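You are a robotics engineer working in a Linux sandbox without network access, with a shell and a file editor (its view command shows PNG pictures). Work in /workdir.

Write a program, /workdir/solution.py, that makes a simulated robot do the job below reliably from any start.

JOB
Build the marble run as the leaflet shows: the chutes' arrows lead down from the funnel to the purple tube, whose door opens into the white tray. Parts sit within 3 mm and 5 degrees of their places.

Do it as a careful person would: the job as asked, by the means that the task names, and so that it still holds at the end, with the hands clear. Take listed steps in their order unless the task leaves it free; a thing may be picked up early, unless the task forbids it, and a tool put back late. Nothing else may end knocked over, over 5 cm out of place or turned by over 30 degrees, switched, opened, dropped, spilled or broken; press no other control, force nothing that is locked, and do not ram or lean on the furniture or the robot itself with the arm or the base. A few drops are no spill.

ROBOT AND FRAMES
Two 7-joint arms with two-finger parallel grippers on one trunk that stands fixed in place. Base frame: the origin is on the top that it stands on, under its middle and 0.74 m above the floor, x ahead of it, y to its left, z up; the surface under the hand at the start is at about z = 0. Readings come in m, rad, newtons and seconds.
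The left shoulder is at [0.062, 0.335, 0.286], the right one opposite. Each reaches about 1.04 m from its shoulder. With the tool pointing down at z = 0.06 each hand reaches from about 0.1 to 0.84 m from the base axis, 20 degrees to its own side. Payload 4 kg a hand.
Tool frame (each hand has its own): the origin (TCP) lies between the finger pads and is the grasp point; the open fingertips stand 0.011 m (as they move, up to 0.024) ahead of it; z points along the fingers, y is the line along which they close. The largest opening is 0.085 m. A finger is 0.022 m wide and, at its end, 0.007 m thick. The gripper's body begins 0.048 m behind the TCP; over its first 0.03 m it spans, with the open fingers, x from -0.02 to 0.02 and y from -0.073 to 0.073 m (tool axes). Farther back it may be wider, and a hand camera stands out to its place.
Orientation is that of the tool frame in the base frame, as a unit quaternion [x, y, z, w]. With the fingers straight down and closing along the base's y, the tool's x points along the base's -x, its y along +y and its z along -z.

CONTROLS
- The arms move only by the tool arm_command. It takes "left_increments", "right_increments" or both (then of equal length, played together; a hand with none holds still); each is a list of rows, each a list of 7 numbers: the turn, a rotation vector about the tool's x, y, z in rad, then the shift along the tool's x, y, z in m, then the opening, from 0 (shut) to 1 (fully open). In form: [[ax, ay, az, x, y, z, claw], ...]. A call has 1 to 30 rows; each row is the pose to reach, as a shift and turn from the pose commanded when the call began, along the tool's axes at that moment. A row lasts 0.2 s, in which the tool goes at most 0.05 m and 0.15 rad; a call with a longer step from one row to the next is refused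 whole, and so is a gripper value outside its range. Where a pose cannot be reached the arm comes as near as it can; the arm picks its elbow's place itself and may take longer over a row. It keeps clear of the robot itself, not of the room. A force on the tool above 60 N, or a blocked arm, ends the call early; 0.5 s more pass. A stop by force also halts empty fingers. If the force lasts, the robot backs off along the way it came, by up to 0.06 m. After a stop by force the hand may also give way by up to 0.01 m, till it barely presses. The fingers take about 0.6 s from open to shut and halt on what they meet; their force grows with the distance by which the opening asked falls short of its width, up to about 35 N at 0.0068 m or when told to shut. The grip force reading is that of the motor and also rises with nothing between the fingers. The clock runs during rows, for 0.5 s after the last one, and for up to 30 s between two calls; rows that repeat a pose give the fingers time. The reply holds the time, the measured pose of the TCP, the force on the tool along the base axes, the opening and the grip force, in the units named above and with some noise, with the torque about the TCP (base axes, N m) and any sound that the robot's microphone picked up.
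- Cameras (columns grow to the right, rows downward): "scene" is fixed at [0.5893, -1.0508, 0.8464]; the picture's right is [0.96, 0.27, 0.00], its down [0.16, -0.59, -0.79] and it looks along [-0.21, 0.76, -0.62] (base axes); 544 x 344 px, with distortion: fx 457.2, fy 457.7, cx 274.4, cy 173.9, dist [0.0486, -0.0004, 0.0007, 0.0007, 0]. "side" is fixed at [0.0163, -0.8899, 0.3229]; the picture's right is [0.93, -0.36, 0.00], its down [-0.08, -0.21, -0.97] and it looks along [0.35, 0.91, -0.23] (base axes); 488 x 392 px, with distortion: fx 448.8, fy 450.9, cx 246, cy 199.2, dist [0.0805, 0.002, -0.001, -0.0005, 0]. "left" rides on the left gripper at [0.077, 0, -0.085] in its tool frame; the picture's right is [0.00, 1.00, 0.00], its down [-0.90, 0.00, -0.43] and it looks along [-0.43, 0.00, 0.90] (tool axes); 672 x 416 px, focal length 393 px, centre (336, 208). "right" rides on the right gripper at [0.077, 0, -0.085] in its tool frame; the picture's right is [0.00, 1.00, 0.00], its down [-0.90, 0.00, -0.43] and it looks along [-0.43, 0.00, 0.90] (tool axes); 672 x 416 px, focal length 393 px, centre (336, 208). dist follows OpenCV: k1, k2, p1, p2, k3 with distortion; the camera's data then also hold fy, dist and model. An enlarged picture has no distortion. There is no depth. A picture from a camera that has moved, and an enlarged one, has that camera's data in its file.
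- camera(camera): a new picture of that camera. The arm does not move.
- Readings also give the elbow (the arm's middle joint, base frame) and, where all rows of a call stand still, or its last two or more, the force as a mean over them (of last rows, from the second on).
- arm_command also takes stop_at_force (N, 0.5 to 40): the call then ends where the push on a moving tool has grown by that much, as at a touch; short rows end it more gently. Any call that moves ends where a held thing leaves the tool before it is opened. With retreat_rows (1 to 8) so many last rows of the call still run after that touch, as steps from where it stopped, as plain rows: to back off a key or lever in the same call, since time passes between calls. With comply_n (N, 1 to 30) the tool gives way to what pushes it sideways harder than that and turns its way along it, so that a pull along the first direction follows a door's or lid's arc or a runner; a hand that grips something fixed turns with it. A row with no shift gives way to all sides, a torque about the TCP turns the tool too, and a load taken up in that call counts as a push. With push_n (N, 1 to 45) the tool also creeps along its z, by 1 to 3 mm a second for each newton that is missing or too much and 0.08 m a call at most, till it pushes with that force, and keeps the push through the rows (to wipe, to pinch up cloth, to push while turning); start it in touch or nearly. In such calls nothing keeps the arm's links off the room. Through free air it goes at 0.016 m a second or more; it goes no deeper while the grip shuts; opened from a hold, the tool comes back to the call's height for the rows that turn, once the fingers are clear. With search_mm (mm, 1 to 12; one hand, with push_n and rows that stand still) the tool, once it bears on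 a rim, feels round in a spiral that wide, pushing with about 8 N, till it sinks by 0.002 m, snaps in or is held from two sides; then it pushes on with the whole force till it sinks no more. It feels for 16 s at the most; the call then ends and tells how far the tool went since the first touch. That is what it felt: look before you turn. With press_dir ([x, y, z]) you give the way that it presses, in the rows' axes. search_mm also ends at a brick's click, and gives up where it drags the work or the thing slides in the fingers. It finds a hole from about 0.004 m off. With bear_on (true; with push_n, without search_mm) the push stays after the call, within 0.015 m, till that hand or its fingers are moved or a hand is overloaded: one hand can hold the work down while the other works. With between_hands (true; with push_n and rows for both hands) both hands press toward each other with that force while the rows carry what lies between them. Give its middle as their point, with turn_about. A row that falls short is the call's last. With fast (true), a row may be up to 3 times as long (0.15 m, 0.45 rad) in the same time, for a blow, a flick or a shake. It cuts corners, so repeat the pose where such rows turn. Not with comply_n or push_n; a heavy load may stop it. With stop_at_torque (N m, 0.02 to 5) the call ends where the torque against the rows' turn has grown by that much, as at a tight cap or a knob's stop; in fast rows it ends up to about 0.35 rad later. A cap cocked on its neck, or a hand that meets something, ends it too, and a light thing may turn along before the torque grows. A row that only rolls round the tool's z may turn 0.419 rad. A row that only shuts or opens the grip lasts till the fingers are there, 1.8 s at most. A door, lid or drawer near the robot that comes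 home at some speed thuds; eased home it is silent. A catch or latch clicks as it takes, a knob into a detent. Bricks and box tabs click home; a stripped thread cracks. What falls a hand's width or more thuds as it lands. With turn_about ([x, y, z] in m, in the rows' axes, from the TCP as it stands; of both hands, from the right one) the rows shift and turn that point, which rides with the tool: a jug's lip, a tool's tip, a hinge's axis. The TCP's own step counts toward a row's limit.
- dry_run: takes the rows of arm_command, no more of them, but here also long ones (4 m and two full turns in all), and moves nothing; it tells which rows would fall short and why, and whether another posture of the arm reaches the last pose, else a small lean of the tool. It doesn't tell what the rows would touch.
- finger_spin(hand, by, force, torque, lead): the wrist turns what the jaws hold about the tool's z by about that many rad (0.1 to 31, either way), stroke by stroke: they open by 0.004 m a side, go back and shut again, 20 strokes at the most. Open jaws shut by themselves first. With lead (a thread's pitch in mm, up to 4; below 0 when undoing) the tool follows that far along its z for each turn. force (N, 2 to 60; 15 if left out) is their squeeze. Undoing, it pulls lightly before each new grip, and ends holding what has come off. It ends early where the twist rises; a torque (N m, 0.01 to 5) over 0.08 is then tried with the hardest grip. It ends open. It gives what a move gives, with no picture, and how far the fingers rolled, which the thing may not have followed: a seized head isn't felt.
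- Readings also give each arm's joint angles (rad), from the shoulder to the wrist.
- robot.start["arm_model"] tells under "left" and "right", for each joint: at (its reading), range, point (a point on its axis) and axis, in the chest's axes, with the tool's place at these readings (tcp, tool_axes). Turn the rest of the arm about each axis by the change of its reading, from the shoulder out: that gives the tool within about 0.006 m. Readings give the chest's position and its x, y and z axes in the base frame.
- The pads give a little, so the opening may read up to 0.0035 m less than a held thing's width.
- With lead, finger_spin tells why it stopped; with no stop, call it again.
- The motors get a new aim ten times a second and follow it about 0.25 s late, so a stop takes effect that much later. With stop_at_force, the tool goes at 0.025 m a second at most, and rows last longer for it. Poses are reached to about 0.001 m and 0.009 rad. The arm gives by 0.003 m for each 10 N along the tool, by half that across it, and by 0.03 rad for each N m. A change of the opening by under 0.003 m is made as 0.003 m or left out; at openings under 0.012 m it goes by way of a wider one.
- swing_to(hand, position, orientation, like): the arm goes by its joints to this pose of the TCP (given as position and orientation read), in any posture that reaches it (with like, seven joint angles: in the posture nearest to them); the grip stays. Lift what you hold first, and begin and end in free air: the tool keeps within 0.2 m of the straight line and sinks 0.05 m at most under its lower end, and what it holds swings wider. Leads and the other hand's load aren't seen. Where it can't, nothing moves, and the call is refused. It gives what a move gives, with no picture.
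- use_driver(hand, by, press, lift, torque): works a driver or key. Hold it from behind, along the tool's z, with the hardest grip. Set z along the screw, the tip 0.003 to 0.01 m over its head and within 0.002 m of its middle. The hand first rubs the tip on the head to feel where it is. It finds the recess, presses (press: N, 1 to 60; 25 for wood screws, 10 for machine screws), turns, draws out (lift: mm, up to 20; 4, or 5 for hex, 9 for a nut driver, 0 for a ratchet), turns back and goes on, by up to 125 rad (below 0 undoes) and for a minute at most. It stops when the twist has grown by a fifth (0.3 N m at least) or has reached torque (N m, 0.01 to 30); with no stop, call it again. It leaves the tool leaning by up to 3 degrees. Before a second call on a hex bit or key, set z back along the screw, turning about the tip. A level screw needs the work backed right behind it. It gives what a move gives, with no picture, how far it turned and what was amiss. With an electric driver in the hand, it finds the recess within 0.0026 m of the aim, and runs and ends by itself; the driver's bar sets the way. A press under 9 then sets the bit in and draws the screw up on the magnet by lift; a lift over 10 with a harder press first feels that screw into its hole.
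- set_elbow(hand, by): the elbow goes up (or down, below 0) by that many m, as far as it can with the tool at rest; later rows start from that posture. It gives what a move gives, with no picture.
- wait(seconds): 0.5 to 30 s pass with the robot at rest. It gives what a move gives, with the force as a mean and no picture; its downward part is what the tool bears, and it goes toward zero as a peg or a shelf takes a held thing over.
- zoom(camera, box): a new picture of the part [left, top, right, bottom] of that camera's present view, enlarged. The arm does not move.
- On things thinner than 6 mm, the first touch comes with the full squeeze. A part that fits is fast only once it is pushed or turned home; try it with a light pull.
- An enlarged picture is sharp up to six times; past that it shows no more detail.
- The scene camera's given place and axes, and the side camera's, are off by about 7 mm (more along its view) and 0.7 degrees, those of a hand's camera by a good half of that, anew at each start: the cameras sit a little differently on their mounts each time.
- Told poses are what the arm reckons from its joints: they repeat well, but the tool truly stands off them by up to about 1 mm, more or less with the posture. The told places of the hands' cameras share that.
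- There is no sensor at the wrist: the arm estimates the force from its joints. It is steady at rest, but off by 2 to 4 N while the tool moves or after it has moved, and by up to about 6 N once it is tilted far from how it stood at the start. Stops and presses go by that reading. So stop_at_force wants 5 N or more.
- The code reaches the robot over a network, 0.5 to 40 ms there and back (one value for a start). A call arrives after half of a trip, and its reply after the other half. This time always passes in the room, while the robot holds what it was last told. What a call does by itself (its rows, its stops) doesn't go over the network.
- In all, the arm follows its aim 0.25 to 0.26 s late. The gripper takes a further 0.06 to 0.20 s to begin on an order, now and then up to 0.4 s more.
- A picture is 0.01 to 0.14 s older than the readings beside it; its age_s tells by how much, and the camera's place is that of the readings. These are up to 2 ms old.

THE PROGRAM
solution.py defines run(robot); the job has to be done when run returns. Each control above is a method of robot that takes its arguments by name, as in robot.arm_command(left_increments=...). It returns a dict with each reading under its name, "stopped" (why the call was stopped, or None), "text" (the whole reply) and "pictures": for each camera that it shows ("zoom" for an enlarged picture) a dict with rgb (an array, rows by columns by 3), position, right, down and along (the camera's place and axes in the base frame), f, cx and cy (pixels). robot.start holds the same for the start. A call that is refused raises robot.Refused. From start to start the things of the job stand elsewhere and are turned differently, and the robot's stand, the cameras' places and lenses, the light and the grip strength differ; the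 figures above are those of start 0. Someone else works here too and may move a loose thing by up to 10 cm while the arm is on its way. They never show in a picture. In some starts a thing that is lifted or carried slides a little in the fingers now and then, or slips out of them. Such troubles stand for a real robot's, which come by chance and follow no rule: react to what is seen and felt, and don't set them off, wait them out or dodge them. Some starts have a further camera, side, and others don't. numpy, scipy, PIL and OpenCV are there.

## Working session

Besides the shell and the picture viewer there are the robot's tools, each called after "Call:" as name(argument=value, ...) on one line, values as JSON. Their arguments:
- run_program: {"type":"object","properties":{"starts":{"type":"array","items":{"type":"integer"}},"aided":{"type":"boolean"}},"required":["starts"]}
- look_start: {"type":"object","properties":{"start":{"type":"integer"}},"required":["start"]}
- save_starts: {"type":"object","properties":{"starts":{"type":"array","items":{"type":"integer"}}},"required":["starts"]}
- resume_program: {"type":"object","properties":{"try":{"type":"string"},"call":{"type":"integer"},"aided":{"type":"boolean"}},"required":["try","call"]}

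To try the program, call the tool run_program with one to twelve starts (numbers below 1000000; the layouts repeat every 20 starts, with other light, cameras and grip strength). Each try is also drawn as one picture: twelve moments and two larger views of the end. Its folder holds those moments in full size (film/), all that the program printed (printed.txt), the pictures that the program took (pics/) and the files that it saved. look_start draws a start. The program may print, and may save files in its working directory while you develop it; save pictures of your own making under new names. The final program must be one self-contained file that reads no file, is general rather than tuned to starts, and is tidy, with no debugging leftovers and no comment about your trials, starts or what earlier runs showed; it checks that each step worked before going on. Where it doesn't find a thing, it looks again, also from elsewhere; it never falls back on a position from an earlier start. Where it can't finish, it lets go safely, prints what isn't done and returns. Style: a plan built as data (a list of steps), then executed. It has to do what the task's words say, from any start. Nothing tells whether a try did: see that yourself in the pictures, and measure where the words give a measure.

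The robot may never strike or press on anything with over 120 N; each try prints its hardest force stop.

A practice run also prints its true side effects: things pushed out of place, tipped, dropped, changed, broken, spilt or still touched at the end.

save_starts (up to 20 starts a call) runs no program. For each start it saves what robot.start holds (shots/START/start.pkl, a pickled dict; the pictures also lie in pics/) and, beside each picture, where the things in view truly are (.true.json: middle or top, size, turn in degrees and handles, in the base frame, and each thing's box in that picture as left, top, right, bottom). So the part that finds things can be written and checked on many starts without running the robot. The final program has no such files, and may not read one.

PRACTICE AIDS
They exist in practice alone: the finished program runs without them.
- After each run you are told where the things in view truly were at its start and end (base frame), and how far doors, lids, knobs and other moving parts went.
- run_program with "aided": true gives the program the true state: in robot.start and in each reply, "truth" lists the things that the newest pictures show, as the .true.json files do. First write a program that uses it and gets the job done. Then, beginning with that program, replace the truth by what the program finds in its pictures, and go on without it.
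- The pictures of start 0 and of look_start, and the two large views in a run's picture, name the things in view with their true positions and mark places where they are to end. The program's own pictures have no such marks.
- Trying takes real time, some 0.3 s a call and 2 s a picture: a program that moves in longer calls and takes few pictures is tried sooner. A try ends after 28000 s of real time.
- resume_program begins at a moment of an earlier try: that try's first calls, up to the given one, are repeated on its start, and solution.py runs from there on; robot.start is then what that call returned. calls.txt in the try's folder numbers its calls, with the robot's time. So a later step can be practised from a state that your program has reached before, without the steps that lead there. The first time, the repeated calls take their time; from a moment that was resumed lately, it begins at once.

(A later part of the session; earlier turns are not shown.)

```bash
cd /workdir && cat src/c_vision.py src/e_find.py
```

```text
# ---------------------------------------------------------------------------- pictures

CAMERA = pose(np.column_stack([Y, turn(Y, -0.4445) @ -X, turn(Y, -0.4445) @ Z]), (0.0768, 0, -0.0848))
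WIDEST = 0.085
TABLE_TINT = np.array([0.83, 1.0, 0.86], np.float32)
# Ranges of hue in degrees and of saturation, after the picture is balanced on the table.
COLOURS = {
    "yellow": [(39, 60, 0.58, 1), (32, 60, 0.78, 1)],
    "orange": [(12, 29, 0.68, 1), (12, 23, 0.4, 1)],
    "red": [(352, 371, 0.4, 1)],
    "pink": [(312, 351, 0.22, 0.72)],
    "purple": [(245, 295, 0.18, 1)],
    "blue": [(200, 240, 0.35, 1)],
    "teal": [(157, 196, 0.45, 1)],
    "green": [(115, 152, 0.36, 1)],
    "wooden": [(24, 42, 0.3, 0.68)],
    "table": [(105, 165, 0.1, 0.32), (80, 105, 0.17, 0.32)],
}


def fingertip(opening):
    """How far the fingertips stand ahead of the tool's origin."""
    return 0.0245 - 0.0135 * (opening / WIDEST) ** 3


def gripper_boxes(opening):
    """The fingers, their links, the gripper's body and what is mounted on it, in tool axes."""
    half, tip = opening / 2, fingertip(opening)
    finger = np.array([[(-0.011, half, tip - 0.038), (0.011, half + 0.0075, tip)],
                       [(-0.0075, half, tip - 0.04), (0.0075, half + 0.0135, tip - 0.006)],
                       [(-0.0135, half, tip - 0.055), (0.0135, half + 0.018, tip - 0.036)],
                       [(-0.0135, half, tip - 0.075), (0.0135, half + 0.035, tip - 0.043)],
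                       [(-0.02, 0, -0.102), (0.02, 0.07, -0.042)]])
    body = [[(-0.056, -0.014, -0.12), (-0.03, 0.014, -0.082)],
            [(0.04, -0.015, -0.125), (0.102, 0.015, -0.078)],
            [(-0.039, -0.039, -0.31), (0.039, 0.039, -0.1)],
            [(0.03, -0.047, -0.165), (0.082, 0.047, -0.137)]]
    return np.vstack([finger, np.sort(finger * (1, -1, 1), 1), body])


def balance(picture):
    """Gains that take a camera's colour cast away. The commonest tint in front of the robot is the table's."""
    shot = Shot(picture)
    places = grid(np.arange(0.1, 0.45, 0.005), np.arange(-0.35, 0.35, 0.005), [0]).reshape(-1, 3)
    colours = sample(shot.rgb, shot.project(places[shot.sees(places)])[None])[0] + 0.5
    tints = colours / colours[:, 1:2]
    for _ in range(4):
        apart = length(tints - np.median(tints, 0))
        tints = tints[apart <= np.percentile(apart, 80)]
    return TABLE_TINT / np.median(tints, 0)


class Shot:
    """A picture of a hand camera, with the camera's corrected pose."""

    def __init__(self, picture, mount=np.eye(4), gains=1.0, opening=WIDEST):
        axes = Rotation.from_matrix(np.column_stack([picture[k] for k in ("right", "down", "along")]))
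        self.told = pose(axes.as_matrix(), picture["position"])
        self.focal = float(picture["f"])
        self.centre = np.array([picture["cx"], picture["cy"]]) - 0.5
        self.rgb = cv2.GaussianBlur(picture["rgb"].astype(np.float32) * np.float32(gains), (0, 0), 0.8)
        self.size = self.rgb.shape[:2]
        self.hsv = cv2.cvtColor(self.rgb, cv2.COLOR_RGB2HSV)
        self.opening, self.masks = opening, {}
        self.remount(mount)

    def remount(self, mount):
        self.pose = self.told @ mount
        self.eye = self.pose[:3, 3]
        self.tool = self.told @ inverse(CAMERA)
        self.fingers = gripper_boxes(self.opening)[:10] + np.array([[-1, 0, -1], [1, 0, 1]]) * 1.5 * MM
        hidden = self.fill([apply(self.tool, grid(*box.T).reshape(-1, 3)) for box in self.fingers])
        self.clear = ~grown(hidden, 3)

    def around(self, point, radius):
        """The part of the picture that shows everything within the radius of the point."""
        middle, half = self.project(point), 1.35 * radius * self.scale(point) + 8
        size = np.array(self.size[::-1])
        left, top = np.clip(middle - half, 0, size - 8).astype(int)
        right, bottom = np.clip(middle + half, 8, size).astype(int)
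        part = copy.copy(self)
        part.rgb, part.hsv, part.clear = (v[top:bottom, left:right] for v in (self.rgb, self.hsv, self.clear))
        part.centre, part.size, part.masks = self.centre - (left, top), part.clear.shape, {}
        return part

    def project(self, points):
        local = (points - self.eye) @ self.pose[:3, :3]
        return self.centre + self.focal * local[..., :2] / np.maximum(local[..., 2:], 0.005)

    def rays(self, pixels):
        flat = (np.asarray(pixels, float) - self.centre) / self.focal
        return unit(np.concatenate([flat, np.ones_like(flat[..., :1])], -1)) @ self.pose[:3, :3].T

    def on_level(self, pixels, z):
        rays = self.rays(pixels)
        return self.eye + rays * (z - self.eye[2]) / np.minimum(rays[..., 2:], -0.01)

    def scale(self, point):
        """Pixels per metre at that point."""
        return self.focal / max((point - self.eye) @ self.pose[:3, 2], 0.02)

    def fill(self, pieces):
        mask = np.zeros(self.size, np.uint8)
        for piece in pieces:
            outline = np.clip(self.project(piece) * 8, -1e5, 1e5).round().astype(np.int32)
            cv2.fillConvexPoly(mask, cv2.convexHull(outline), 1, shift=3)
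        return mask > 0

    def silhouette(self, body):
        pieces = body.shape.pieces
        if body.form == "chute":
            pieces = pieces[:4] + [CHUTE.lines.reshape(-1, 3)]
        return self.fill([apply(body.pose, piece) for piece in pieces])

    def mask(self, colour):
        if colour not in self.masks:
            hue, saturation, value = np.moveaxis(self.hsv, -1, 0)
            found = np.zeros(self.size, bool)
            for h0, h1, s0, s1 in COLOURS[colour]:
                found |= ((hue - h0) % 360 <= h1 - h0) & (saturation >= s0) & (saturation <= s1)
            self.masks[colour] = found & (value > 35 if colour == "table" else saturation * value > 9)
        return self.masks[colour]

    def sees(self, points):
        """Whether the points are in the picture and not behind the fingers."""
        pixels, back = self.project(points), inverse(self.tool)
        result = ((pixels > 2) & (pixels < np.array(self.size[::-1]) - 3)).all(-1)
        for box in self.fingers:
            result &= np.greater(*box_crossing(apply(back, points), apply(back, self.eye), *box))
        return result


def lookup(image, pixels, outside=0):
    column, row = np.moveaxis(np.rint(pixels).astype(int), -1, 0)
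    inside = (column >= 0) & (column < image.shape[1]) & (row >= 0) & (row < image.shape[0])
    return np.where(inside, image[row * inside, column * inside], outside)


def sample(image, pixels):
    return cv2.remap(image, np.ascontiguousarray(pixels, np.float32), None, cv2.INTER_LINEAR,
                     borderMode=cv2.BORDER_REPLICATE)


def grown(mask, radius):
    """The mask grown by so many pixels, or shrunk if the radius is negative."""
    disc = cv2.getStructuringElement(cv2.MORPH_ELLIPSE, (2 * max(1, round(abs(radius))) + 1,) * 2)
    return (cv2.dilate if radius > 0 else cv2.erode)(mask.astype(np.uint8), disc) > 0


# ---------------------------------------------------------------------------- fitting shapes to pictures

Fit = namedtuple("Fit", "body support")


def freedom(shifts=(), turns=()):
    """The ways in which a pose may be off, each as long as it may be off."""
    return np.array([[*v, 0, 0, 0] for v in shifts] + [[0, 0, 0, *v] for v in turns], float)


def visible_edges(shot, body, others):
    points, tangents = body.shape.edges(apply(inverse(body.pose), shot.eye))
    points, tangents = apply(body.pose, points), tangents @ body.pose[:3, :3].T
    keep = shot.sees(points) & ~body.hides(points, shot.eye)
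    for other in others:
        keep[keep] = ~other.hides(points[keep], shot.eye, 0.5 * MM)
    points, tangents = points[keep], tangents[keep]
    pixels = shot.project(points)
    along = unit(shot.project(points + tangents * 1e-4) - pixels)
    return points, pixels, along[:, ::-1] * (1, -1)


def flow(shot, points, pivot, ways):
    """How the points move in the picture for each of the ways."""
    motion = ways[:, None, :3] + np.cross(ways[:, None, 3:], points - pivot)
    return (shot.project(points + 0.01 * motion) - shot.project(points)) * 100


def displaced(body, twist):
    return body.moved(shifted(about(body.middle, turn(twist[3:], 1)), twist[:3]))


def edge_field(shot, colour):
    """Edges of that colour as complex numbers: strength up to 1, and twice the direction."""
    across, down = (cv2.Sobel(shot.rgb, cv2.CV_32F, i, 1 - i) / 8 for i in (1, 0))
    xx, yy, xy = (across * across).sum(2), (down * down).sum(2), (across * down).sum(2)
    field = np.dstack([xx - yy, 2 * xy]) / (xx + yy + (2 + 0.04 * shot.hsv[..., 2]) ** 2)[..., None]
    return field * grown(shot.mask(colour), 12 if colour == "wooden" else 3)[..., None]


def search(shots, body, ways, others):
    """The pose within the ways whose edges best lie on the pictures', from coarse to fine."""
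    views, slopes = [], []
    for shot in shots:
        shot = shot.around(body.middle, body.shape.reach + length(np.abs(ways[:, :3]).sum(0)))
        points, pixels, normals = (v[::1 + len(v) // 200] for v in visible_edges(shot, body, others))
        if len(points) >= 20:
            motion = flow(shot, points, body.middle, ways)
            views.append((edge_field(shot, body.colour), pixels, motion, np.conj((normals @ (1, 1j)) ** 2)))
            slopes.extend((motion * normals).sum(2).T)
    if not views:
        return body
    _, spans, modes = np.linalg.svd(slopes / np.sqrt(len(slopes)), full_matrices=False)
    finest = max(1.0, 0.35 * MM * shots[0].scale(body.middle))
    blur = max(finest, spans.max() / 6)
    dice = np.random.default_rng(0)
    trials = np.vstack([np.zeros(len(ways)), dice.uniform(-1, 1, (250 * len(ways), len(ways)))])

    def scores(field, pixels, motion, direction):
        soft = cv2.GaussianBlur(field, (0, 0), blur) @ np.array([1, 1j], np.complex64)
        return (lookup(soft, pixels + np.tensordot(trials, motion, 1)) * direction).real.sum(1)

    for _ in range(5):
        best = trials[np.argsort(-sum(scores(*view) for view in views))[:10]]
        scatter = dice.normal(size=(20 * len(ways), 10, len(ways))) * np.minimum(blur / spans, 0.4)
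        trials = np.clip(np.vstack([best, *(best + 0.8 * scatter @ modes)]), -1.1, 1.1)
        blur = max(finest, blur * 0.55)
    return displaced(body, best[0] @ ways)


def nearest_edges(shot, body, ways, others):
    """For each edge point: how far off the picture's edge is, its strength, and what the ways do to it."""
    points, pixels, normals = visible_edges(shot, body, others)
    if not len(points):
        return np.zeros((0, 2 + len(ways)))
    slack = max(1.2, 0.4 * MM * shot.scale(body.middle))
    offsets = np.linspace(-2.5, 2.5, 31)
    lines = pixels[:, None] + slack * offsets[:, None] * normals[:, None]
    along = normals[:, ::-1] * (1, -1)
    step = sum(sign * sample(shot.rgb, lines + (sign * 0.8 * normals + aside * along)[:, None])
               for sign in (-1, 1) for aside in (-1.5, 0, 1.5))
    strength = length(step) / 3 / (4 + 0.06 * lookup(shot.hsv[..., 2], pixels))[:, None]
    before, here, after = strength[:, :-2], strength[:, 1:-1], strength[:, 2:]
    peaks = here * (here >= before) * (here > after)
    at = (np.arange(len(points)), np.argmax(peaks * np.exp(-offsets[1:-1] ** 2 / 3), 1))
    bend = np.minimum(before[at] - 2 * here[at] + after[at], -1e-6)
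    miss = offsets[1:-1][at[1]] + np.clip((before[at] - after[at]) / bend, -1, 1) / 12
    slopes = (flow(shot, points, body.middle, ways) * normals).sum(2).T / slack
    return np.column_stack([miss, peaks[at], slopes])


def refine(shots, body, ways, others):
    """Least squares on the nearest edges. The support is the share of edges that were found."""
    support, total = 0.0, np.zeros(len(ways))
    for _ in range(3):
        edges = np.vstack([nearest_edges(shot, body, ways, others) for shot in shots])
        if len(edges) < 20:
            return Fit(body, 0.0)
        miss, strength, slopes = edges[:, 0], edges[:, 1], edges[:, 2:]
        change = np.zeros(len(ways))
        for _ in range(6):
            weights = strength ** 2 / (strength ** 2 + 1.5) / (8 + 32 * (miss - slopes @ change) ** 2)
            change = np.linalg.solve((slopes.T * weights) @ slopes + np.eye(len(ways)),
                                     (slopes.T * weights) @ miss - total)
        body, total = displaced(body, change @ ways), total + change
        support = np.mean((strength > 0.55) & (np.abs(miss - slopes @ change) < 1))
    return Fit(body, float(support))


def fit_jointly(shots, body, ways, others=()):
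    return refine(shots, search(shots, body, ways, others), ways, others)


def fit(shot, body, ways, others=()):
    return fit_jointly([shot], body, ways, others)


def best_of(fits):
    return max(fits, key=lambda found: found.support)


# ---------------------------------------------------------------------------- finding things

# The turns about its x at which a part can rest on a flat top.
RESTS = {"tube": (0, np.pi / 2, np.pi), "roof": (0, 1.13, np.pi / 2, 2.33),
         "funnel": (0, 1.06, np.pi / 2, np.pi), "chute": (0, np.pi / 2, -np.pi / 2, np.pi)}
YAWS = np.linspace(-np.pi, np.pi, 24, endpoint=False)
PART_COLOURS = sorted({step.kind.split()[0] for step in PLAN})
# Mark goes up to 1, turned tells that the arrow or door was seen, detail is in pixels a mm.
Sighting = namedtuple("Sighting", "body mark turned detail")


def resting(kind, roll, yaw, place):
    """A part that rests on the level of the place, with its middle over it."""
    body = Body(kind, pose(turn(Z, yaw) @ turn(X, roll)))
    foot = (*body.middle[:2], body.corners[:, 2].min())
    return body.moved(pose(place=np.subtract(place, foot)))


def ground_under(point, base):
    on_plate = (np.abs(apply(inverse(base.pose), point)[:2]) < PLATE_HALF).all()
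    return np.array([*point[:2], PLATE_TOP if on_plate else 0.0])


def find_plate(shots):
    """The pose of the base to a few mm, from a map of where the table looks wooden; or None."""
    cell = 0.004
    places = grid(np.arange(-0.05, 0.75, cell), np.arange(-0.6, 0.6, cell), [PLATE_TOP])[:, :, 0]
    votes = np.array([lookup((1.0 * shot.mask("wooden") - shot.mask("table")) * shot.clear, shot.project(places))
                      for shot in shots])
    wood = (votes.sum(0) / np.maximum(np.abs(votes).sum(0), 1)).astype(np.float32)
    around = grid(*[np.arange(-38, 39) * cell] * 2, [0])[:, :, 0]
    best = (0.45, None)
    for yaw in np.arange(0, np.pi, 0.04):
        beyond = (np.abs(around @ turn(Z, yaw))[..., :2] - PLATE_HALF).max(-1)
        pattern = np.clip(-beyond / cell, -1, 1) * (beyond < 0.016)
        scores = cv2.filter2D(wood, -1, pattern / np.abs(pattern).sum(), borderType=cv2.BORDER_CONSTANT)
        if scores.max() > best[0]:
            best = scores.max(), pose(turn(Z, yaw), places.reshape(-1, 3)[scores.argmax()] * (1, 1, 0))
    return best[1]


def agreement(shot, body, coloured):
    """Near 1 where the colour fills the body's outline and ends there."""
    inside = shot.silhouette(body)
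    pixel = MM * shot.scale(body.middle)
    border = grown(inside, 2 + 3 * pixel) & ~grown(inside, 1 + 0.5 * pixel) & shot.clear
    inside &= shot.clear
    if not inside.any() or not border.any():
        return 0.0
    covered = np.any([shot.mask(colour) for colour in PART_COLOURS], 0) & ~coloured
    in_view = shot.sees(body.corners).mean()
    return ((coloured + 0.6 * covered)[inside].mean() - coloured[border].mean()) * min(1, 0.3 + in_view)


def door_found(shot, tube):
    """The purple tube turned to where one sees out through its door; or None."""
    mouth = apply(tube.pose, np.vstack([circle(r * MM, TUBE.height, 4 * r) for r in range(2, 15, 2)]))
    mouth = mouth[shot.sees(mouth)]
    hue = lookup(shot.hsv[..., 0], shot.project(mouth))
    bright = lookup(shot.rgb[..., 1], shot.project(mouth)) > 30
    through = bright & (hue > 15) & (hue < 200)
    beyond = mouth + 0.08 * unit(mouth - shot.eye)
    turned = [tube.spun(yaw) for yaw in np.arange(0, 2 * np.pi, 0.06)]
    open_rays = [~body.hides(beyond, shot.eye, 0) for body in turned]
    overlap = [(rays & through).sum() / ((rays | through).sum() + 12) for rays in open_rays]
    return turned[np.argmax(overlap)] if max(overlap) > 0.4 else None


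def arrow_found(shot, chute):
    """The chute turned to where its white arrows point; or None."""
    x, across = grid(np.arange(-30, 31, 2) * MM, np.arange(-7, 8) * MM).reshape(-1, 2).T
    arrow = np.abs(across) < np.where(x < 0.004, 0.0027 * (x > -0.028), (0.028 - x) * 0.32)
    faces = [np.stack([x, across, 0.0142 + SLOPE * x], 1)]
    faces += [np.stack([x, 0 * x + y, 0.0205 + SLOPE * x + across], 1) for y in (-0.013, 0.013)]
    fits = []
    for yaw in (0, np.pi):
        body = chute.spun(yaw)
        eye = unit(apply(inverse(body.pose), shot.eye))
        points = apply(body.pose, np.vstack(faces))
        seen = np.repeat([eye[2] > 0.3, eye[1] < -0.35, eye[1] > 0.35], len(x))
        seen &= shot.sees(points) & ~body.hides(points, shot.eye)
        if seen.sum() < 100:
            return None
        pale = -sample(shot.hsv, shot.project(points[seen])[None])[0, :, 1]
        drawn = np.tile(arrow, 3)[seen]
        fits.append(Fit(body, unit(pale - pale.mean()) @ unit(drawn - drawn.mean())))
    worse, better = sorted(fits, key=lambda found: found.support)
    return better.body if better.support > max(0.5, worse.support + 0.1) else None


def best_placed(shot, bodies, evidence, blob):
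    """Shifts each body to where its outline covers most evidence, and gives the best two."""
    left, top, width, height = cv2.boundingRect(blob.astype(np.uint8))
    ranked = []
    for body in bodies:
        outline = shot.silhouette(body).astype(np.uint8)
        x, y, w, h = cv2.boundingRect(outline)
        if w:
            padded = cv2.copyMakeBorder(evidence, h // 2, h, w // 2, w, cv2.BORDER_CONSTANT)
            scores = cv2.matchTemplate(padded[top:top + height + h, left:left + width + w],
                                       outline[y:y + h, x:x + w].astype(np.float32), cv2.TM_CCORR)
            _, score, _, at = cv2.minMaxLoc(scores)
            pixel = shot.project(body.middle) + at + (left - w // 2 - x, top - h // 2 - y)
            ranked.append(Fit(body.moved(pose(place=shot.on_level(pixel, body.middle[2]) - body.middle)), score))
    return [found.body for found in sorted(ranked, key=lambda found: -found.support)[:2]]


def colour_patches(shot, colour, built):
    """Where loose things of that colour are, without holes and specks."""
    coloured = ndimage.binary_fill_holes(grown(grown(shot.mask(colour), 2), -2))
    for body in built:
        if body.colour == colour:
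            coloured &= ~grown(shot.silhouette(body), min(12, 3 * MM * shot.scale(body.middle)))
    return grown(grown(coloured, -1), 1)


def sight(shot, kind, seed, base, explained):
    """The resting pose that best explains the patch of colour at the seed; or None."""
    colour, form = kind.split()
    coloured = colour_patches(shot, colour, explained) & shot.clear
    labels, count = ndimage.label(coloured)
    if not count:
        return None
    pixels = np.argwhere(coloured)
    blob = labels == labels[tuple(pixels[length(pixels[:, ::-1] - shot.project(seed)).argmin()])]
    ground = shot.mask("table") | shot.silhouette(base)
    if ground[grown(blob, 3 + 6 * MM * shot.scale(seed)) & ~blob].sum() < 0.08 * blob.sum():
        return None
    evidence = (coloured - (0.4 + 0.6 * ground) * (~coloured & ~shot.mask(colour) & shot.clear)).astype(np.float32)
    best = Fit(None, 0.5)
    for roll in RESTS[form]:
        yaws = YAWS[:12] if form == "chute" else YAWS if 0 < roll < np.pi else [0]
        ways = freedom([X * 0.006, Y * 0.006], [Z * 0.2] if len(yaws) > 1 else [])
        bodies = [resting(kind, roll, yaw, ground_under(seed, base)) for yaw in yaws]
        for body in best_placed(shot, bodies, evidence, blob):
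            body, support = best_of(fit(shot, body.spun(spin), ways) for spin in [0, np.pi][:len(body.shape.axes)])
            mark = 0.6 * agreement(shot, body, coloured) + 0.4 * support - 0.03 * (roll != 0)
            best = best_of([best, Fit(body, mark)])
        if best.support > 0.88:
            break
    if best.body is None:
        return None
    turned = arrow_found(shot, best.body) if form == "chute" else \
        door_found(shot, best.body) if best.body.shape is EXIT else best.body
    return Sighting(turned or best.body, best.support, turned is not None, shot.scale(seed) * MM)


def detect(shot, kind, base, built):
    """The loose parts of this kind in the picture, standing or lying."""
    colour, form = kind.split()
    unexplained, result = colour_patches(shot, colour, built) & shot.clear, []
    for _ in range(20):
        labels, count = ndimage.label(unexplained)
        if not count:
            break
        blob = labels == 1 + np.bincount(labels.ravel())[1:].argmax()
        seed = shot.on_level(np.argwhere(blob).mean(0)[::-1], 0.022)
        pixel = MM * shot.scale(seed)
        if seed[0] > -0.01 and pixel > 0.4 and blob.sum() > (1200 if form == "chute" else 450) * pixel ** 2:
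            found = sight(shot.around(seed, SHAPES[form].reach + 0.05), kind, seed, base,
                          built + [other.body for other in result])
            if found:
                result.append(found)
                blob &= grown(shot.silhouette(found.body), 3 * pixel)
        unexplained &= ~blob
    return result


def colour_votes(shots, places, colour, known):
    """For each place, how many pictures show that colour there, less those that show something else."""
    votes = 0
    for shot in shots:
        covered = np.any([shot.mask(other) for other in PART_COLOURS], 0)
        evidence = np.select([colour_patches(shot, colour, known), grown(shot.mask(colour), 1), covered],
                             [1, 0, -0.3], -1)
        votes += lookup(evidence * shot.clear, shot.project(places))
    return votes


def rough_poses(shots, kind, spot, known):
    """Unlike poses near the spot in which the part's skin has its colour in most pictures, the best first."""
    colour, form = kind.split()
    shape, cell, count = SHAPES[form], 0.003, 300
    steps = np.arange(-shape.reach * 1.6 - 0.02, shape.reach * 1.6 + 0.02, cell)
    votes = ndimage.gaussian_filter(colour_votes(shots, spot + grid(steps, steps, steps), colour, known), 1)
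    skin = (shape.corners - shape.middle)[:, None, None, :]
    dice = np.random.default_rng(0)
    turns, middles = Rotation.random(count, 0).as_matrix(), np.zeros((count, 3))
    scores = np.full(count, -np.inf)
    for stride in np.geomspace(0.4, 0.02, 400):
        new_turns = Rotation.from_rotvec(dice.normal(0, stride, (count, 3))).as_matrix() @ turns
        new_middles = middles + dice.normal(0, stride * shape.reach / 2, (count, 3))
        cells = ((new_turns * skin).sum(-1) + new_middles - steps[0]) / cell
        new_scores = ndimage.map_coordinates(votes, cells.T, order=0, cval=-len(shots)).mean(1)
        better = new_scores > scores
        turns[better], middles[better], scores[better] = new_turns[better], new_middles[better], new_scores[better]
    bodies = []
    for index in np.argsort(-scores):
        body = Body(kind, pose(turns[index], spot + middles[index] - turns[index] @ shape.middle))
        axes = [2] if form != "chute" else [0, 2]
        if all(length((body.pose - other.pose).T[axes]).max() > 0.35 for other in bodies):
            bodies.append(body)
    return bodies[:24]


def sight_jointly(shots, kind, spot, known):
    """The pose of a part near the spot, however it lies or leans, from pictures from several sides."""
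    base = next(body for body in known if body.shape is BASE)

    def fitted(body, shift, angle):
        turns = body.pose[:3, :3].T[:3 if body.form == "chute" else 2]
        body, support = fit_jointly(shots, body, freedom(np.eye(3) * shift, turns * angle), known)
        over_plate = box_distance(apply(inverse(base.pose), body.corners), *BASE.boxes[0])
        return Fit(body, support + 30 * min(0, min(over_plate.min(), body.corners[:, 2].min()) + 0.002))

    rough = sorted((fitted(body, 0.006, 0.25) for body in rough_poses(shots, kind, spot, known)),
                   key=lambda found: -found.support)
    flips = [about(Z * (TUBE.height + SPIGOT) / 2, turn(axis, np.pi)) for axis in (X, Y, Z)]
    bodies = [body for body, _ in rough[:5]] + [Body(kind, rough[0].body.pose @ flip) for flip in flips]
    return best_of(fitted(body, 0.003, 0.12) for body in bodies)


def gone(shot, body):
    """Whether the picture shows bare table or wood where the body was."""
    inside = shot.silhouette(body) & shot.clear
    if not inside.any() or shot.sees(body.corners).mean() < 0.4:
        return False
    bare = (shot.mask("table") | shot.mask("wooden")) & ~colour_patches(shot, body.colour, [])
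    return bare[inside].mean() > 0.5


def distinct(sightings):
    """The best sightings first, without those that repeat or overlap a better one."""
    kept = []
    for new in sorted(sightings, key=lambda s: -s.mark - 0.1 * s.turned - 0.12 * np.log(min(s.detail, 2))):
        if all(min(old.body.distance(new.body.middle), new.body.distance(old.body.middle)) > 0.01 for old in kept):
            kept.append(new)
    return kept
```

```bash
cd /workdir && cat src/f_bench.py
```

```text
# ---------------------------------------------------------------------------- the table and moving over it

CARRY = 0.115  # clears what stands about on the table
MIDDLE = np.array([0.33, 0.0])  # where both hands reach well
ACROSS = np.arange(-0.8, 0.8, 0.01)
# Views as x, distance to the arm's own side, z and tilt.
SURVEY = [(0.44, 0.26, 0.40, 0.2), (0.42, 0.04, 0.40, 0.3), (0.34, 0.15, 0.36, -0.1)]
WIDER_SURVEY = [(0.40, 0.50, 0.38, 0.2), (0.32, 0.38, 0.34, -0.1), (0.50, 0.14, 0.40, 0.4), (0.28, 0.0, 0.34, 0.0)]
# Views of the sockets as the tool's roll, its height over them and its shift to the side.
CALIBRATION = [(0, 0.2, 0.0), (-1.2, 0.13, -0.06), (-2.4, 0.13, 0.05), (2.4, 0.13, -0.05), (1.2, 0.13, 0.06)]


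class Bench:
    """The two arms and what they know about the table."""

    def __init__(self, robot):
        self.robot = robot
        self.arms = [Arm(robot, "left"), Arm(robot, "right")]
        self.room, self.depths = {arm: 0.43 for arm in self.arms}, np.full(len(ACROSS), 0.45)
        self.base, self.done, self.shots = None, [], []
        self.sightings = {step.kind: [] for step in PLAN}

    def other(self, arm):
        return self.arms[arm is self.arms[0]]

    def goal(self, step):
        ends = np.array([(*SOCKETS[column], SOCKET_TOP - SPIGOT + LEVEL * step.level) for column in step.columns])
        facing = ends[1] - ends[0] if len(ends) == 2 else -Y
        return Body(step.kind, self.base.pose @ pose(turn(Z, heading(facing)), ends.mean(0)))

    def next_step(self, kind=None):
        return next(step for step in PLAN if step not in self.done and kind in (None, step.kind))

    @property
    def built(self):
        return [self.goal(step) for step in self.done]

    @property
    def tower_top(self):
        return SOCKET_TOP + LEVEL * max((step.level + 1 for step in self.done), default=0)

    @property
    def wanted(self):
        held = Counter(arm.load.kind for arm in self.arms if arm.load)
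        return Counter(step.kind for step in PLAN if step not in self.done) - held

    def neighbours(self, body):
        """All loose parts but this one."""
        return [other for sightings in self.sightings.values() for other, *_ in sightings
                if other.kind != body.kind or other.distance(body.middle) > 0.01]

    def beside_tower(self, points):
        """Distance from the tower as seen from above."""
        if not self.base:
            return np.ones(points.shape[:-1])
        columns = apply(self.base.pose, BASE.axes)[:, :2]
        return np.min([segment_distance(points[..., :2], *pair)
                       for pair in itertools.combinations(columns, 2)], 0) - TUBE.radius

    def surroundings(self, points):
        """Distance from the robot's own posts, the leaflet on its stand and the walls."""
        x, y, z = np.moveaxis(points, -1, 0)
        gaps = [np.hypot(np.maximum(x + 0.4 * np.maximum(z - 0.08, 0), 0), y) - 0.055,
                np.minimum(np.interp(y, ACROSS, self.depths) + 0.55 * z, self.depths.min() + 0.17) - x]
        for arm in self.arms:
            gaps += [length(points[..., :2] - arm.shoulder[:2]) - 0.055, self.room[arm] - 0.01 - arm.sign * y]
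        return np.min(gaps, 0)

    def clearance(self, points, bodies=()):
        """How near points that come from above get to the surroundings, the base, the tower and the bodies."""
        gaps = np.minimum(self.surroundings(points), 0.03)
        for body in [self.base, *self.built, *bodies]:
            lifted = np.maximum(points, (-1, -1, body.middle[2]))
            near = length(lifted - body.middle) < body.shape.reach + gaps
            if near.any():
                gaps[near] = np.minimum(gaps[near], body.distance(lifted[near]))
        return gaps

    def doubt(self, points):
        """0 for points that were seen in front of bare table, 1 for those only seen in front of something."""
        free, seen = np.zeros((2,) + points.shape[:-1], bool)
        for shot in self.shots:
            pixels = shot.project(points)
            free |= lookup(shot.mask("table"), pixels, False)
            seen |= lookup(shot.clear, pixels, False)
        free |= (np.abs(apply(inverse(self.base.pose), points)[..., :2]) < PLATE_HALF).all(-1)
        return np.where(free, 0, np.where(seen, 1, 0.1))

    def strain(self, arm, tools):
        """What speaks against the arm being at these poses; infinite where it can't be there."""
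        joints, leeway, other = arm.posture(tools), arm.leeway(tools), self.other(arm)
        elbow = arm.sign * arm.shoulder[1] - UPPER_ARM * np.sin(joints[..., 1]) * np.sin(joints[..., 0])
        wrist = arm.shoulder + arm.wrist(tools)
        hand = np.stack([tools[..., :2, 3], wrist[..., :2]])
        column, parked = other.shoulder[:2], self.parking(other)[:2, 3] - (0.03, 0)
        apart = np.min([length(hand - parked) - 0.18,
                        np.maximum(segment_distance(hand, column, parked) - 0.18, 0.56 - wrist[..., 2])], (0, 1))
        apart = np.min([apart, self.surroundings(wrist) - 0.07, self.room[arm] - 0.08 - elbow], 0)
        possible = (leeway > 0.05) & (apart > 0) & (np.abs(joints[..., 0]) < 1.9)
        costs = [0.6 - 2 * leeway, 0.9 - joints[..., 3], -joints[..., 1], 1 - apart / 0.05]
        return np.where(possible, np.maximum(costs, 0).sum(0), np.inf)

    def parking(self, arm):
        return pose(pointing(0, 0.2), (0.42, arm.sign * min(0.52, self.room[arm] - 0.17), 0.40))

    def parked(self, arm):
        return length((arm.pose - self.parking(arm))[:3, 3]) < 0.01

    def travel(self, arm, target):
        """Parks the other arm, and goes up, over all that is in the way and down to the target."""
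        other = self.other(arm)
        if not self.parked(other):
            self.fly(other, self.parking(other))
        self.fly(arm, target)

    def flight(self, arm, target):
        """The clearest of several ways to the target, raised over the table and the tower."""
        points = np.vstack([gripper_points(round(arm.width, 3))] + ([arm.load.corners] if arm.load else []))
        flights, over_tower = [], max(CARRY, self.tower_top + (0.024 if arm.load else 0.055))
        for detour, turning in itertools.product((0, 0.4), ((0, 1), (0, 0.5), (0.5, 1), (0.3, 0.7))):
            tools = arm.arc(target, turning)
            tools[:, :2, 3] += detour * np.hanning(len(tools))[:, None] * (MIDDLE - tools[:, :2, 3])
            swept = np.array([apply(tool, points) for tool in tools])
            floor = np.where(self.beside_tower(swept) < 0.025, over_tower, CARRY)
            needed = tools[:, 2, 3] + np.maximum((floor - swept[..., 2]).max(1), 0)
            needed = np.minimum(np.maximum.accumulate(needed), np.maximum.accumulate(needed[::-1])[::-1])
            rise = ndimage.maximum_filter1d(needed, 3) - tools[:, 2, 3]
            tools[:, 2, 3] += rise
            gaps = self.surroundings(swept + rise[:, None, None] * Z).min(1)
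            risk = np.maximum(1 - gaps / 0.025, 0) ** 2 + np.maximum(1 - arm.leeway(tools) / 0.1, 0) ** 2
            flights.append((risk.sum() + detour + 0.5 * (1 - np.ptp(turning)), tools))
            if not risk.any():
                break
        return min(flights, key=lambda flight: flight[0])[1]

    def fly(self, arm, target):
        for _ in range(3):
            stopped = arm.move(*self.flight(arm, target), target, rest=1)
            if stopped:
                raise Trouble(f"the {arm.side} arm stopped on its way: {stopped}")
            arm.raise_elbow()
            miss = inverse(arm.pose) @ target
            if length(miss[:3, 3]) < 0.005 and length(rotation_vector(miss)) < 0.04:
                return
        raise Trouble(f"the {arm.side} arm did not get where it was sent")

    def wake(self):
        """Brings both arms up and into the posture that all later moves start from."""
        for arm in self.arms:
            x, y, _ = arm.pose[:3, 3]
            arm.move(pose(arm.pose[:3, :3], (min(x, 0.44), y, 0.40)))
        for arm in self.arms:
            try:
                arm.swing(self.parking(arm))
            except Trouble:
                arm.raise_elbow()
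                self.fly(arm, self.parking(arm))

    def pictures(self, views):
        """Pictures from these views, first with the arm that is already out."""
        for arm in sorted(self.arms, key=self.parked):
            for x, aside, z, tilt in views:
                self.travel(arm, pose(pointing(0, tilt), (x, arm.sign * min(aside, self.room[arm] - 0.17), z)))
                yield arm, arm.look()

    def measure_room(self, shots):
        """How far the bare table reaches to each side, and ahead up to the leaflet."""
        ahead = np.arange(0.05, 0.75, 0.01)
        places = grid(ahead, ACROSS, [0])[:, :, 0]
        bare, seen = np.sum([[lookup(mask & shot.clear, shot.project(places))
                              for mask in (grown(shot.mask("table"), -2), True)] for shot in shots], 0)
        strips = bare[ahead < 0.55].sum(0) > 5 + 0.2 * seen[ahead < 0.55].sum(0)
        self.room = {arm: (arm.sign * ACROSS[strips]).max(initial=0.43) for arm in self.arms}
        farthest = np.where(bare, ahead[:, None], 0.45).max(0)
        leaflet = np.percentile(farthest[np.abs(ACROSS - 0.05) < 0.35], 25)
        self.depths = np.maximum(ndimage.minimum_filter1d(farthest, 5), leaflet)

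    def locate_base(self, shots):
        plate = find_plate(shots)
        if plate is None:
            return False
        ways = freedom([X * 0.014, Y * 0.014, Z * 0.004], [Z * 0.06])
        rankings = []
        for body in (Body("wooden base", plate).spun(yaw) for yaw in (0, np.pi)):
            best_shots = sorted(shots, key=lambda shot: -shot.sees(body.corners).mean())[:3]
            tower = [part.moved(body.pose @ inverse(self.base.pose)) for part in self.built]
            fits = [fit(shot, body, ways, tower) for shot in best_shots]
            rankings.append(sorted(fits, key=lambda found: -found.support))
        found = max(rankings, key=lambda fits: sum(support for _, support in fits))[0]
        if found.support > 0.45:
            self.base = found.body.moved(pose(place=-Z * found.body.pose[2, 3]))
        return found.support > 0.45

    def socket_rays(self, arm):
        """Looks at the sockets from all round. Gives told camera poses, sockets and rays in camera axes."""
        middle = apply(self.base.pose, BASE.axes.mean(0) + Z * SOCKET_TOP)
        outward = unit((middle - arm.shoulder) * (1, 1, 0))
        area = apply(self.base.pose, np.vstack([circle(0.035, SOCKET_TOP, 12) + axis for axis in BASE.axes]))
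        for roll, height, aside in CALIBRATION:
            axes = pointing(heading(outward) + roll)
            pushes = np.linspace(-0.12, 0.12, 25)
            tools = np.array([pose(axes, middle + axes @ (0, aside, -height) + outward * push) for push in pushes])
            self.travel(arm, tools[np.argmin(self.strain(arm, tools) + 10 * np.abs(pushes))])
            shot = arm.look(area)
            base = fit(shot, self.base, freedom([X * 0.02, Y * 0.02, Z * 0.01], [Z * 0.06])).body
            for axis in BASE.axes:
                socket = Body("wooden socket", base.pose @ pose(place=axis))
                socket, support = fit(shot, socket, freedom([X * 0.002, Y * 0.002]))
                if support > 0.6 and shot.sees(socket.corners).mean() > 0.8:
                    ray = apply(inverse(shot.pose), apply(socket.pose, Z * SOCKET_TOP))
                    yield shot.told, axis + Z * SOCKET_TOP, unit(ray)

    def calibrate(self, arm):
        """Finds how the camera sits on its mount, together with the base's exact place."""
        rays = list(self.socket_rays(arm))

        def unpack(values):
            return (pose(turn(values[3:6], 1), values[:3]),
                    self.base.pose @ pose(turn(Z, values[8]), (*values[6:8], 0)))

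        def misses(values):
            mount, base = unpack(values)
            gaps = [np.cross(apply(inverse(told @ mount) @ base, socket), ray) / MM for told, socket, ray in rays]
            return np.concatenate(gaps + [values[:6] * 40, values[6:]])

        while len(rays) >= 9:
            solved = least_squares(misses, np.zeros(9), loss="soft_l1", f_scale=0.4)
            off = length(solved.fun[:-9].reshape(-1, 3))
            if off.max() < 1.5:
                arm.mount, self.base.pose = unpack(solved.x)
                return
            del rays[off.argmax()]
        raise Trouble(f"the views of the sockets from the {arm.side} hand do not agree")

    def absorb(self, shot):
        """Updates the loose parts from the picture, and gives those that it shows."""
        self.shots = self.shots[:6] + self.shots[6:][-9:] + [shot]
        wanted, fresh = self.wanted, []
        for kind, known in self.sightings.items():
            found = detect(shot, kind, self.base, self.built) if wanted[kind] else []
            kept = [old._replace(mark=old.mark - 0.004) for old in known if not gone(shot, old.body)]
            self.sightings[kind] = distinct(found + kept)[:wanted[kind]]
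            fresh += found
        return fresh

    def get_bearings(self):
        views = list(self.pictures(SURVEY))
        self.measure_room([shot for _, shot in views])
        if not self.locate_base([shot for _, shot in views]):
            views += self.pictures(WIDER_SURVEY)
            if not self.locate_base([shot for _, shot in views]):
                raise Trouble("the base is not to be seen")
        for arm in self.arms[::-1]:
            self.calibrate(arm)
        for arm, shot in views:
            shot.remount(arm.mount)
            self.absorb(shot)

    def forget(self, body):
        self.sightings[body.kind] = [sighting for sighting in self.sightings[body.kind]
                                     if length(sighting.body.middle - body.middle) > 0.025]

    def lookout(self, first, point, yaw):
        """An arm and a pose from which it has a close, slanting view of the point, about from that side."""
        options = grid([0, -0.4, 0.4, -0.9, 0.9, -1.6, 1.6, 3.1], [0, -0.15, 0.15, -0.3, 0.3, -0.5],
                       [0, -0.03, 0.04, 0.08], [0, 0.05, 0.1, 0.16]).reshape(-1, 4)
        spot = np.array([*point[:2], max(CARRY + 0.025, point[2] + 0.1)])
        tools = np.array([pose(pointing(yaw + more, tilt), spot + turn(Z, yaw + more) @ (0.03 + ahead, 0, up))
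                          for more, tilt, ahead, up in options])
        for arm in (first, self.other(first)):
            costs = np.abs(options) @ (1, 2, 10, 8) + self.strain(arm, tools)
            for index in np.argsort(costs)[:np.isfinite(costs).sum()]:
                if self.clearance(apply(tools[index], gripper_points(WIDEST))).min() > 0.018:
                    return arm, tools[index]
        raise Trouble("no hand can get a close look at the part")

    def handier(self, point):
        return min(self.arms, key=lambda arm: abs(length((point - arm.shoulder)[:2]) - 0.42))

    def pictures_round(self, point):
        first = self.handier(point)
        for aside in (-2.5, -1.25, 0, 1.25, 2.5):
            arm, view = self.lookout(first, point, heading(point - first.shoulder) + aside)
            arm.claw = 1.0
            self.travel(arm, view)
            yield arm, arm.look()

    def standing(self, kind):
        """The sightings of this kind that plainly stand on the table."""
        return [sighting for sighting in self.sightings[kind] if sighting.mark > 0.72 and sighting.body.stands]

    def track_down(self, kind, shots):
        """Looks from all round at places with more of the part's colour than is explained. Gives the part or None."""
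        known = [self.base, *self.built, *(body for other in self.sightings for body, *_ in self.standing(other))]
        places = grid(np.arange(0, 0.7, 0.01), ACROSS, np.arange(0.008, self.tower_top + 0.06, 0.01))
        likely = (self.surroundings(places) > -0.02) & ((places[..., 2] < 0.05) | (self.beside_tower(places) < 0.04))

        def votes(shots):
            return likely * ndimage.gaussian_filter(colour_votes(shots, places, kind.split()[0], known), 0.8)

        for _ in range(3):
            if votes(shots).max() < 0.5:
                break
            spot = places.reshape(-1, 3)[votes(shots).argmax()]
            close = [shot for _, shot in self.pictures_round(spot)]
            near = votes(close + shots) * (length(places - spot) < 2 * SHAPES[kind.split()[1]].reach)
            body, support = sight_jointly(close, kind, places[near >= 0.6 * near.max()].mean(0), known)
            if support > 0.5:
                return body
            likely &= length(places - spot) > 0.06
        return None

    def account_for(self, kind):
        """Looks about until all loose parts of this kind are known. Gives one that has gone astray, if any has."""
        if len(self.sightings[kind]) >= self.wanted[kind]:
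            return None
        shots, tower = [], apply(self.base.pose, BASE.axes.mean(0) + Z * self.tower_top)
        for pictures in (self.pictures(SURVEY), self.pictures_round(tower), self.pictures(WIDER_SURVEY)):
            for _, shot in pictures:
                shots.append(shot)
                self.absorb(shot)
                if len(self.standing(kind)) >= self.wanted[kind]:
                    return None
            body = self.track_down(kind, shots)
            if body:
                self.sightings[kind] = [Sighting(body, 0.75, body.round, 1.0)] + self.standing(kind)
                return None if body.stands else body
        if not self.sightings[kind]:
            raise Trouble(f"no {kind} is to be seen")
        return None
```

View /workdir/tmp/a.png

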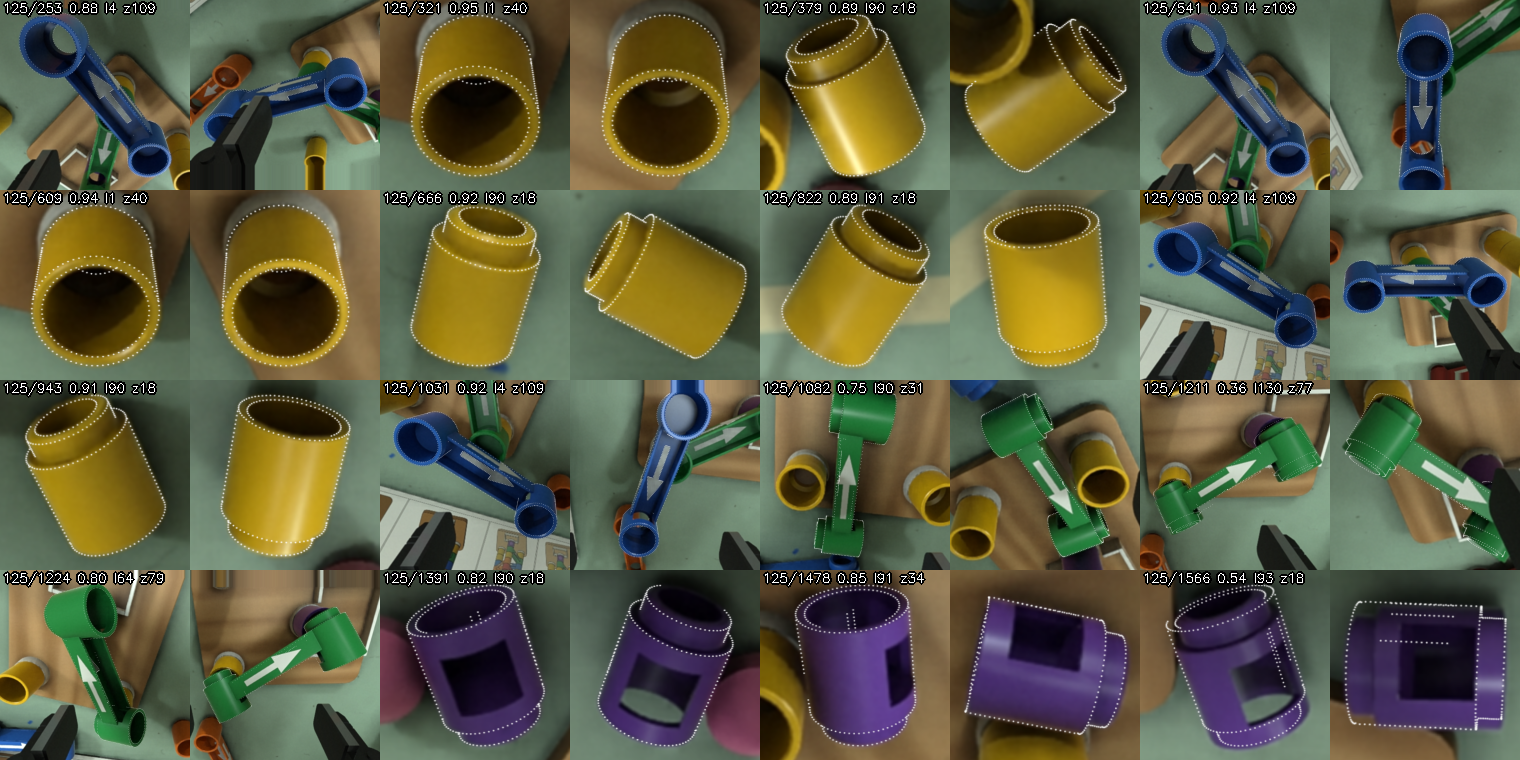

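```bash
cd /workdir && ls runs | tail -20; cat tmp/plan.py; cat tmp/st.py; cat tmp/l2.sh tmp/lg.sh; cat tmp/ed.py
```

```text
019_start107
019_start108
019_start112
019_start114
019_start116
019_start17
020_start120
020_start121
020_start122
020_start123
020_start125
020_start128
020_start130
020_start133
021_start120
021_start121
021_start123
021_start125
021_start128
021_start130
from dv import *
from multiprocessing import Pool
def setup(s):
    class R: start=pickle.load(open(f'shots/{s}/start.pkl','rb'))
    b=Builder(R);T=tbodies(s);b.base=[x for x in T if x.form=='base'][0]
    J=[t for t in truth(s) if t['name']=='jupiter ball'];J=J[0]['centre'] if J else (.421,-.275 if s in(5,17) else -.375)
    b.room={b.arms[0]:J[1]+1,b.arms[1]:.73};Lf=[t['centre'] for t in truth(s) if t['name']=='marble run leaflet'] or [{3:(.66,.1),4:(.56,.05),5:(.59,.22),10:(.664,.181),13:(.652,.055),17:(.645,.118)}[s]];b.depths=np.where(abs(ACROSS-Lf[0][1])<.23,Lf[0][0]-.1,.66)
    b.doubt=lambda p:1.0*((p[...,0]>np.interp(p[...,1],ACROSS,b.depths)+.3*p[...,2])|(p[...,1]<J[1]+.06)|(p[...,1]>J[1]+1))
    for a in b.arms: a.pose=b.parking(a);a.joints=a.posture(a.pose)
    for x in T:
        if x.form!='base': b.sightings[x.kind].append(Sighting(x,1,True,1))
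    return b
def done(b,st): b.done.append(st)
def show(g): return '%s%d/%.1f'%(g.arm.side[0].upper(),round(np.degrees(np.arcsin(g.tool[2,0]))),g.cost)
def chain(b,body,goals):
    o=''
    for _ in range(5):
        g=b.route(body,goals);b.forget(body)
        if g is None: return o+'**FAIL**'
        o+=show(g)
        if g.goals is goals: return o
        a=g.arm;p=a.pose;a.pose=g.tool;a.load=body.moved(inverse(g.tool));a.load_width=g.width
        q=b.best_goal(g);o+='>%d(%.2f,%.2f)'%(round(np.degrees(np.arcsin((q@inverse(a.load.pose))[2,0]))),*q[:2,3]);body=Body(body.kind,q);a.pose=p;a.load=None
def one(s):
    b=setup(s);out=[];t=time.time()
    for st in PLAN:
        goals=b.goal_poses(st);body,arm,yaw=b.choose(st.kind,goals)
        try: b.lookout(arm,body.middle,yaw);e=''
        except Trouble: e='NOLOOK'
        out.append(st.kind[0]+chain(b,body,goals)+e);done(b,st)
    return '%d %.0fs '%(s,time.time()-t)+' '.join(out)
if __name__=='__main__':
    for l in Pool(2).map(one,[int(a) for a in sys.argv[1:]] or range(20)): print(l)
from ih import *
def load(f):
    run=f.split('/')[-2];tags,kind,spot,known,P,sup=pickle.load(open(f,'rb'))
    return [shot_of(run,n,side,w) for n,side,w in tags],kind,spot,[Body(k,p) for k,p in known],Body(kind,P),sup
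def tile(shots,b,known,text,size=220,n=2):
    o=sorted(shots,key=lambda s:-len(visible_edges(s,b,known)[0]))
    ims=[draw(s,[b],known,up=3,size=size) for s in (o[0],o[2],o[1],o[3],o[4])[:n]]
    cv2.putText(ims[0],text,(2,12),0,.42,(0,0,0),3);cv2.putText(ims[0],text,(2,12),0,.42,(255,255,255),1);return ims
def files(pat): return sorted(glob.glob('/workdir/runs/%s.pkl'%pat),key=lambda f:(f.split('/')[-2],int(f.split('_')[-1][:-4])))
if __name__=='__main__':
    ims=[];last=None
    for f in sum((files(a) for a in sys.argv[1:]),[]):
        P=pickle.load(open(f,'rb'))[4]
        if last is not None and length((P-last)[:3,3])<.003: continue
        last=P;shots,kind,spot,known,b,sup=load(f)
        ims+=tile(shots,b,known,'%s/%s %.2f l%.0f z%.0f'%(f.split('/')[-2][9:],f.split('_')[-1][:-4],sup,np.degrees(b.lean),b.middle[2]/MM),190)
    print(len(ims)//2);sheet(ims,8)
#!/bin/sh
grep -E "TROUBLE|STRAY|ROOM|PUT|DROP|via|END|$2NOTHING" /workdir/runs/$1/log.txt | grep -v "held thing left" | sed -e "s/Step(kind=//; s/ yaw [-0-9.]* lean/ l/; s/ spot .*//; s/\.[0-9]\? / /g; s/  */ /g" | cut -c1-${3:-110}
#!/bin/sh
# brief log
grep -E "=====|TROUBLE|STOP|SOUND|SEARCH|search|pick |END|$2NOTHING" runs/$1/log.txt | sed -e "s/Step(kind=//; s/stopped in row.*//; s/np.float64//" | cut -c1-${3:-150}
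def sub(f,a,b,n=1):
    p='/workdir/src/'+f;s=open(p).read();assert s.count(a)>=1,(f,a);assert n!=1 or s.count(a)==1,('many',f,a);open(p,'w').write(s.replace(a,b))
def cut(f,a,b,new):
    p='/workdir/src/'+f;s=open(p).read();i=s.index(a);j=s.index(b,i) if b else len(s);open(p,'w').write(s[:i]+new+s[j:])
```

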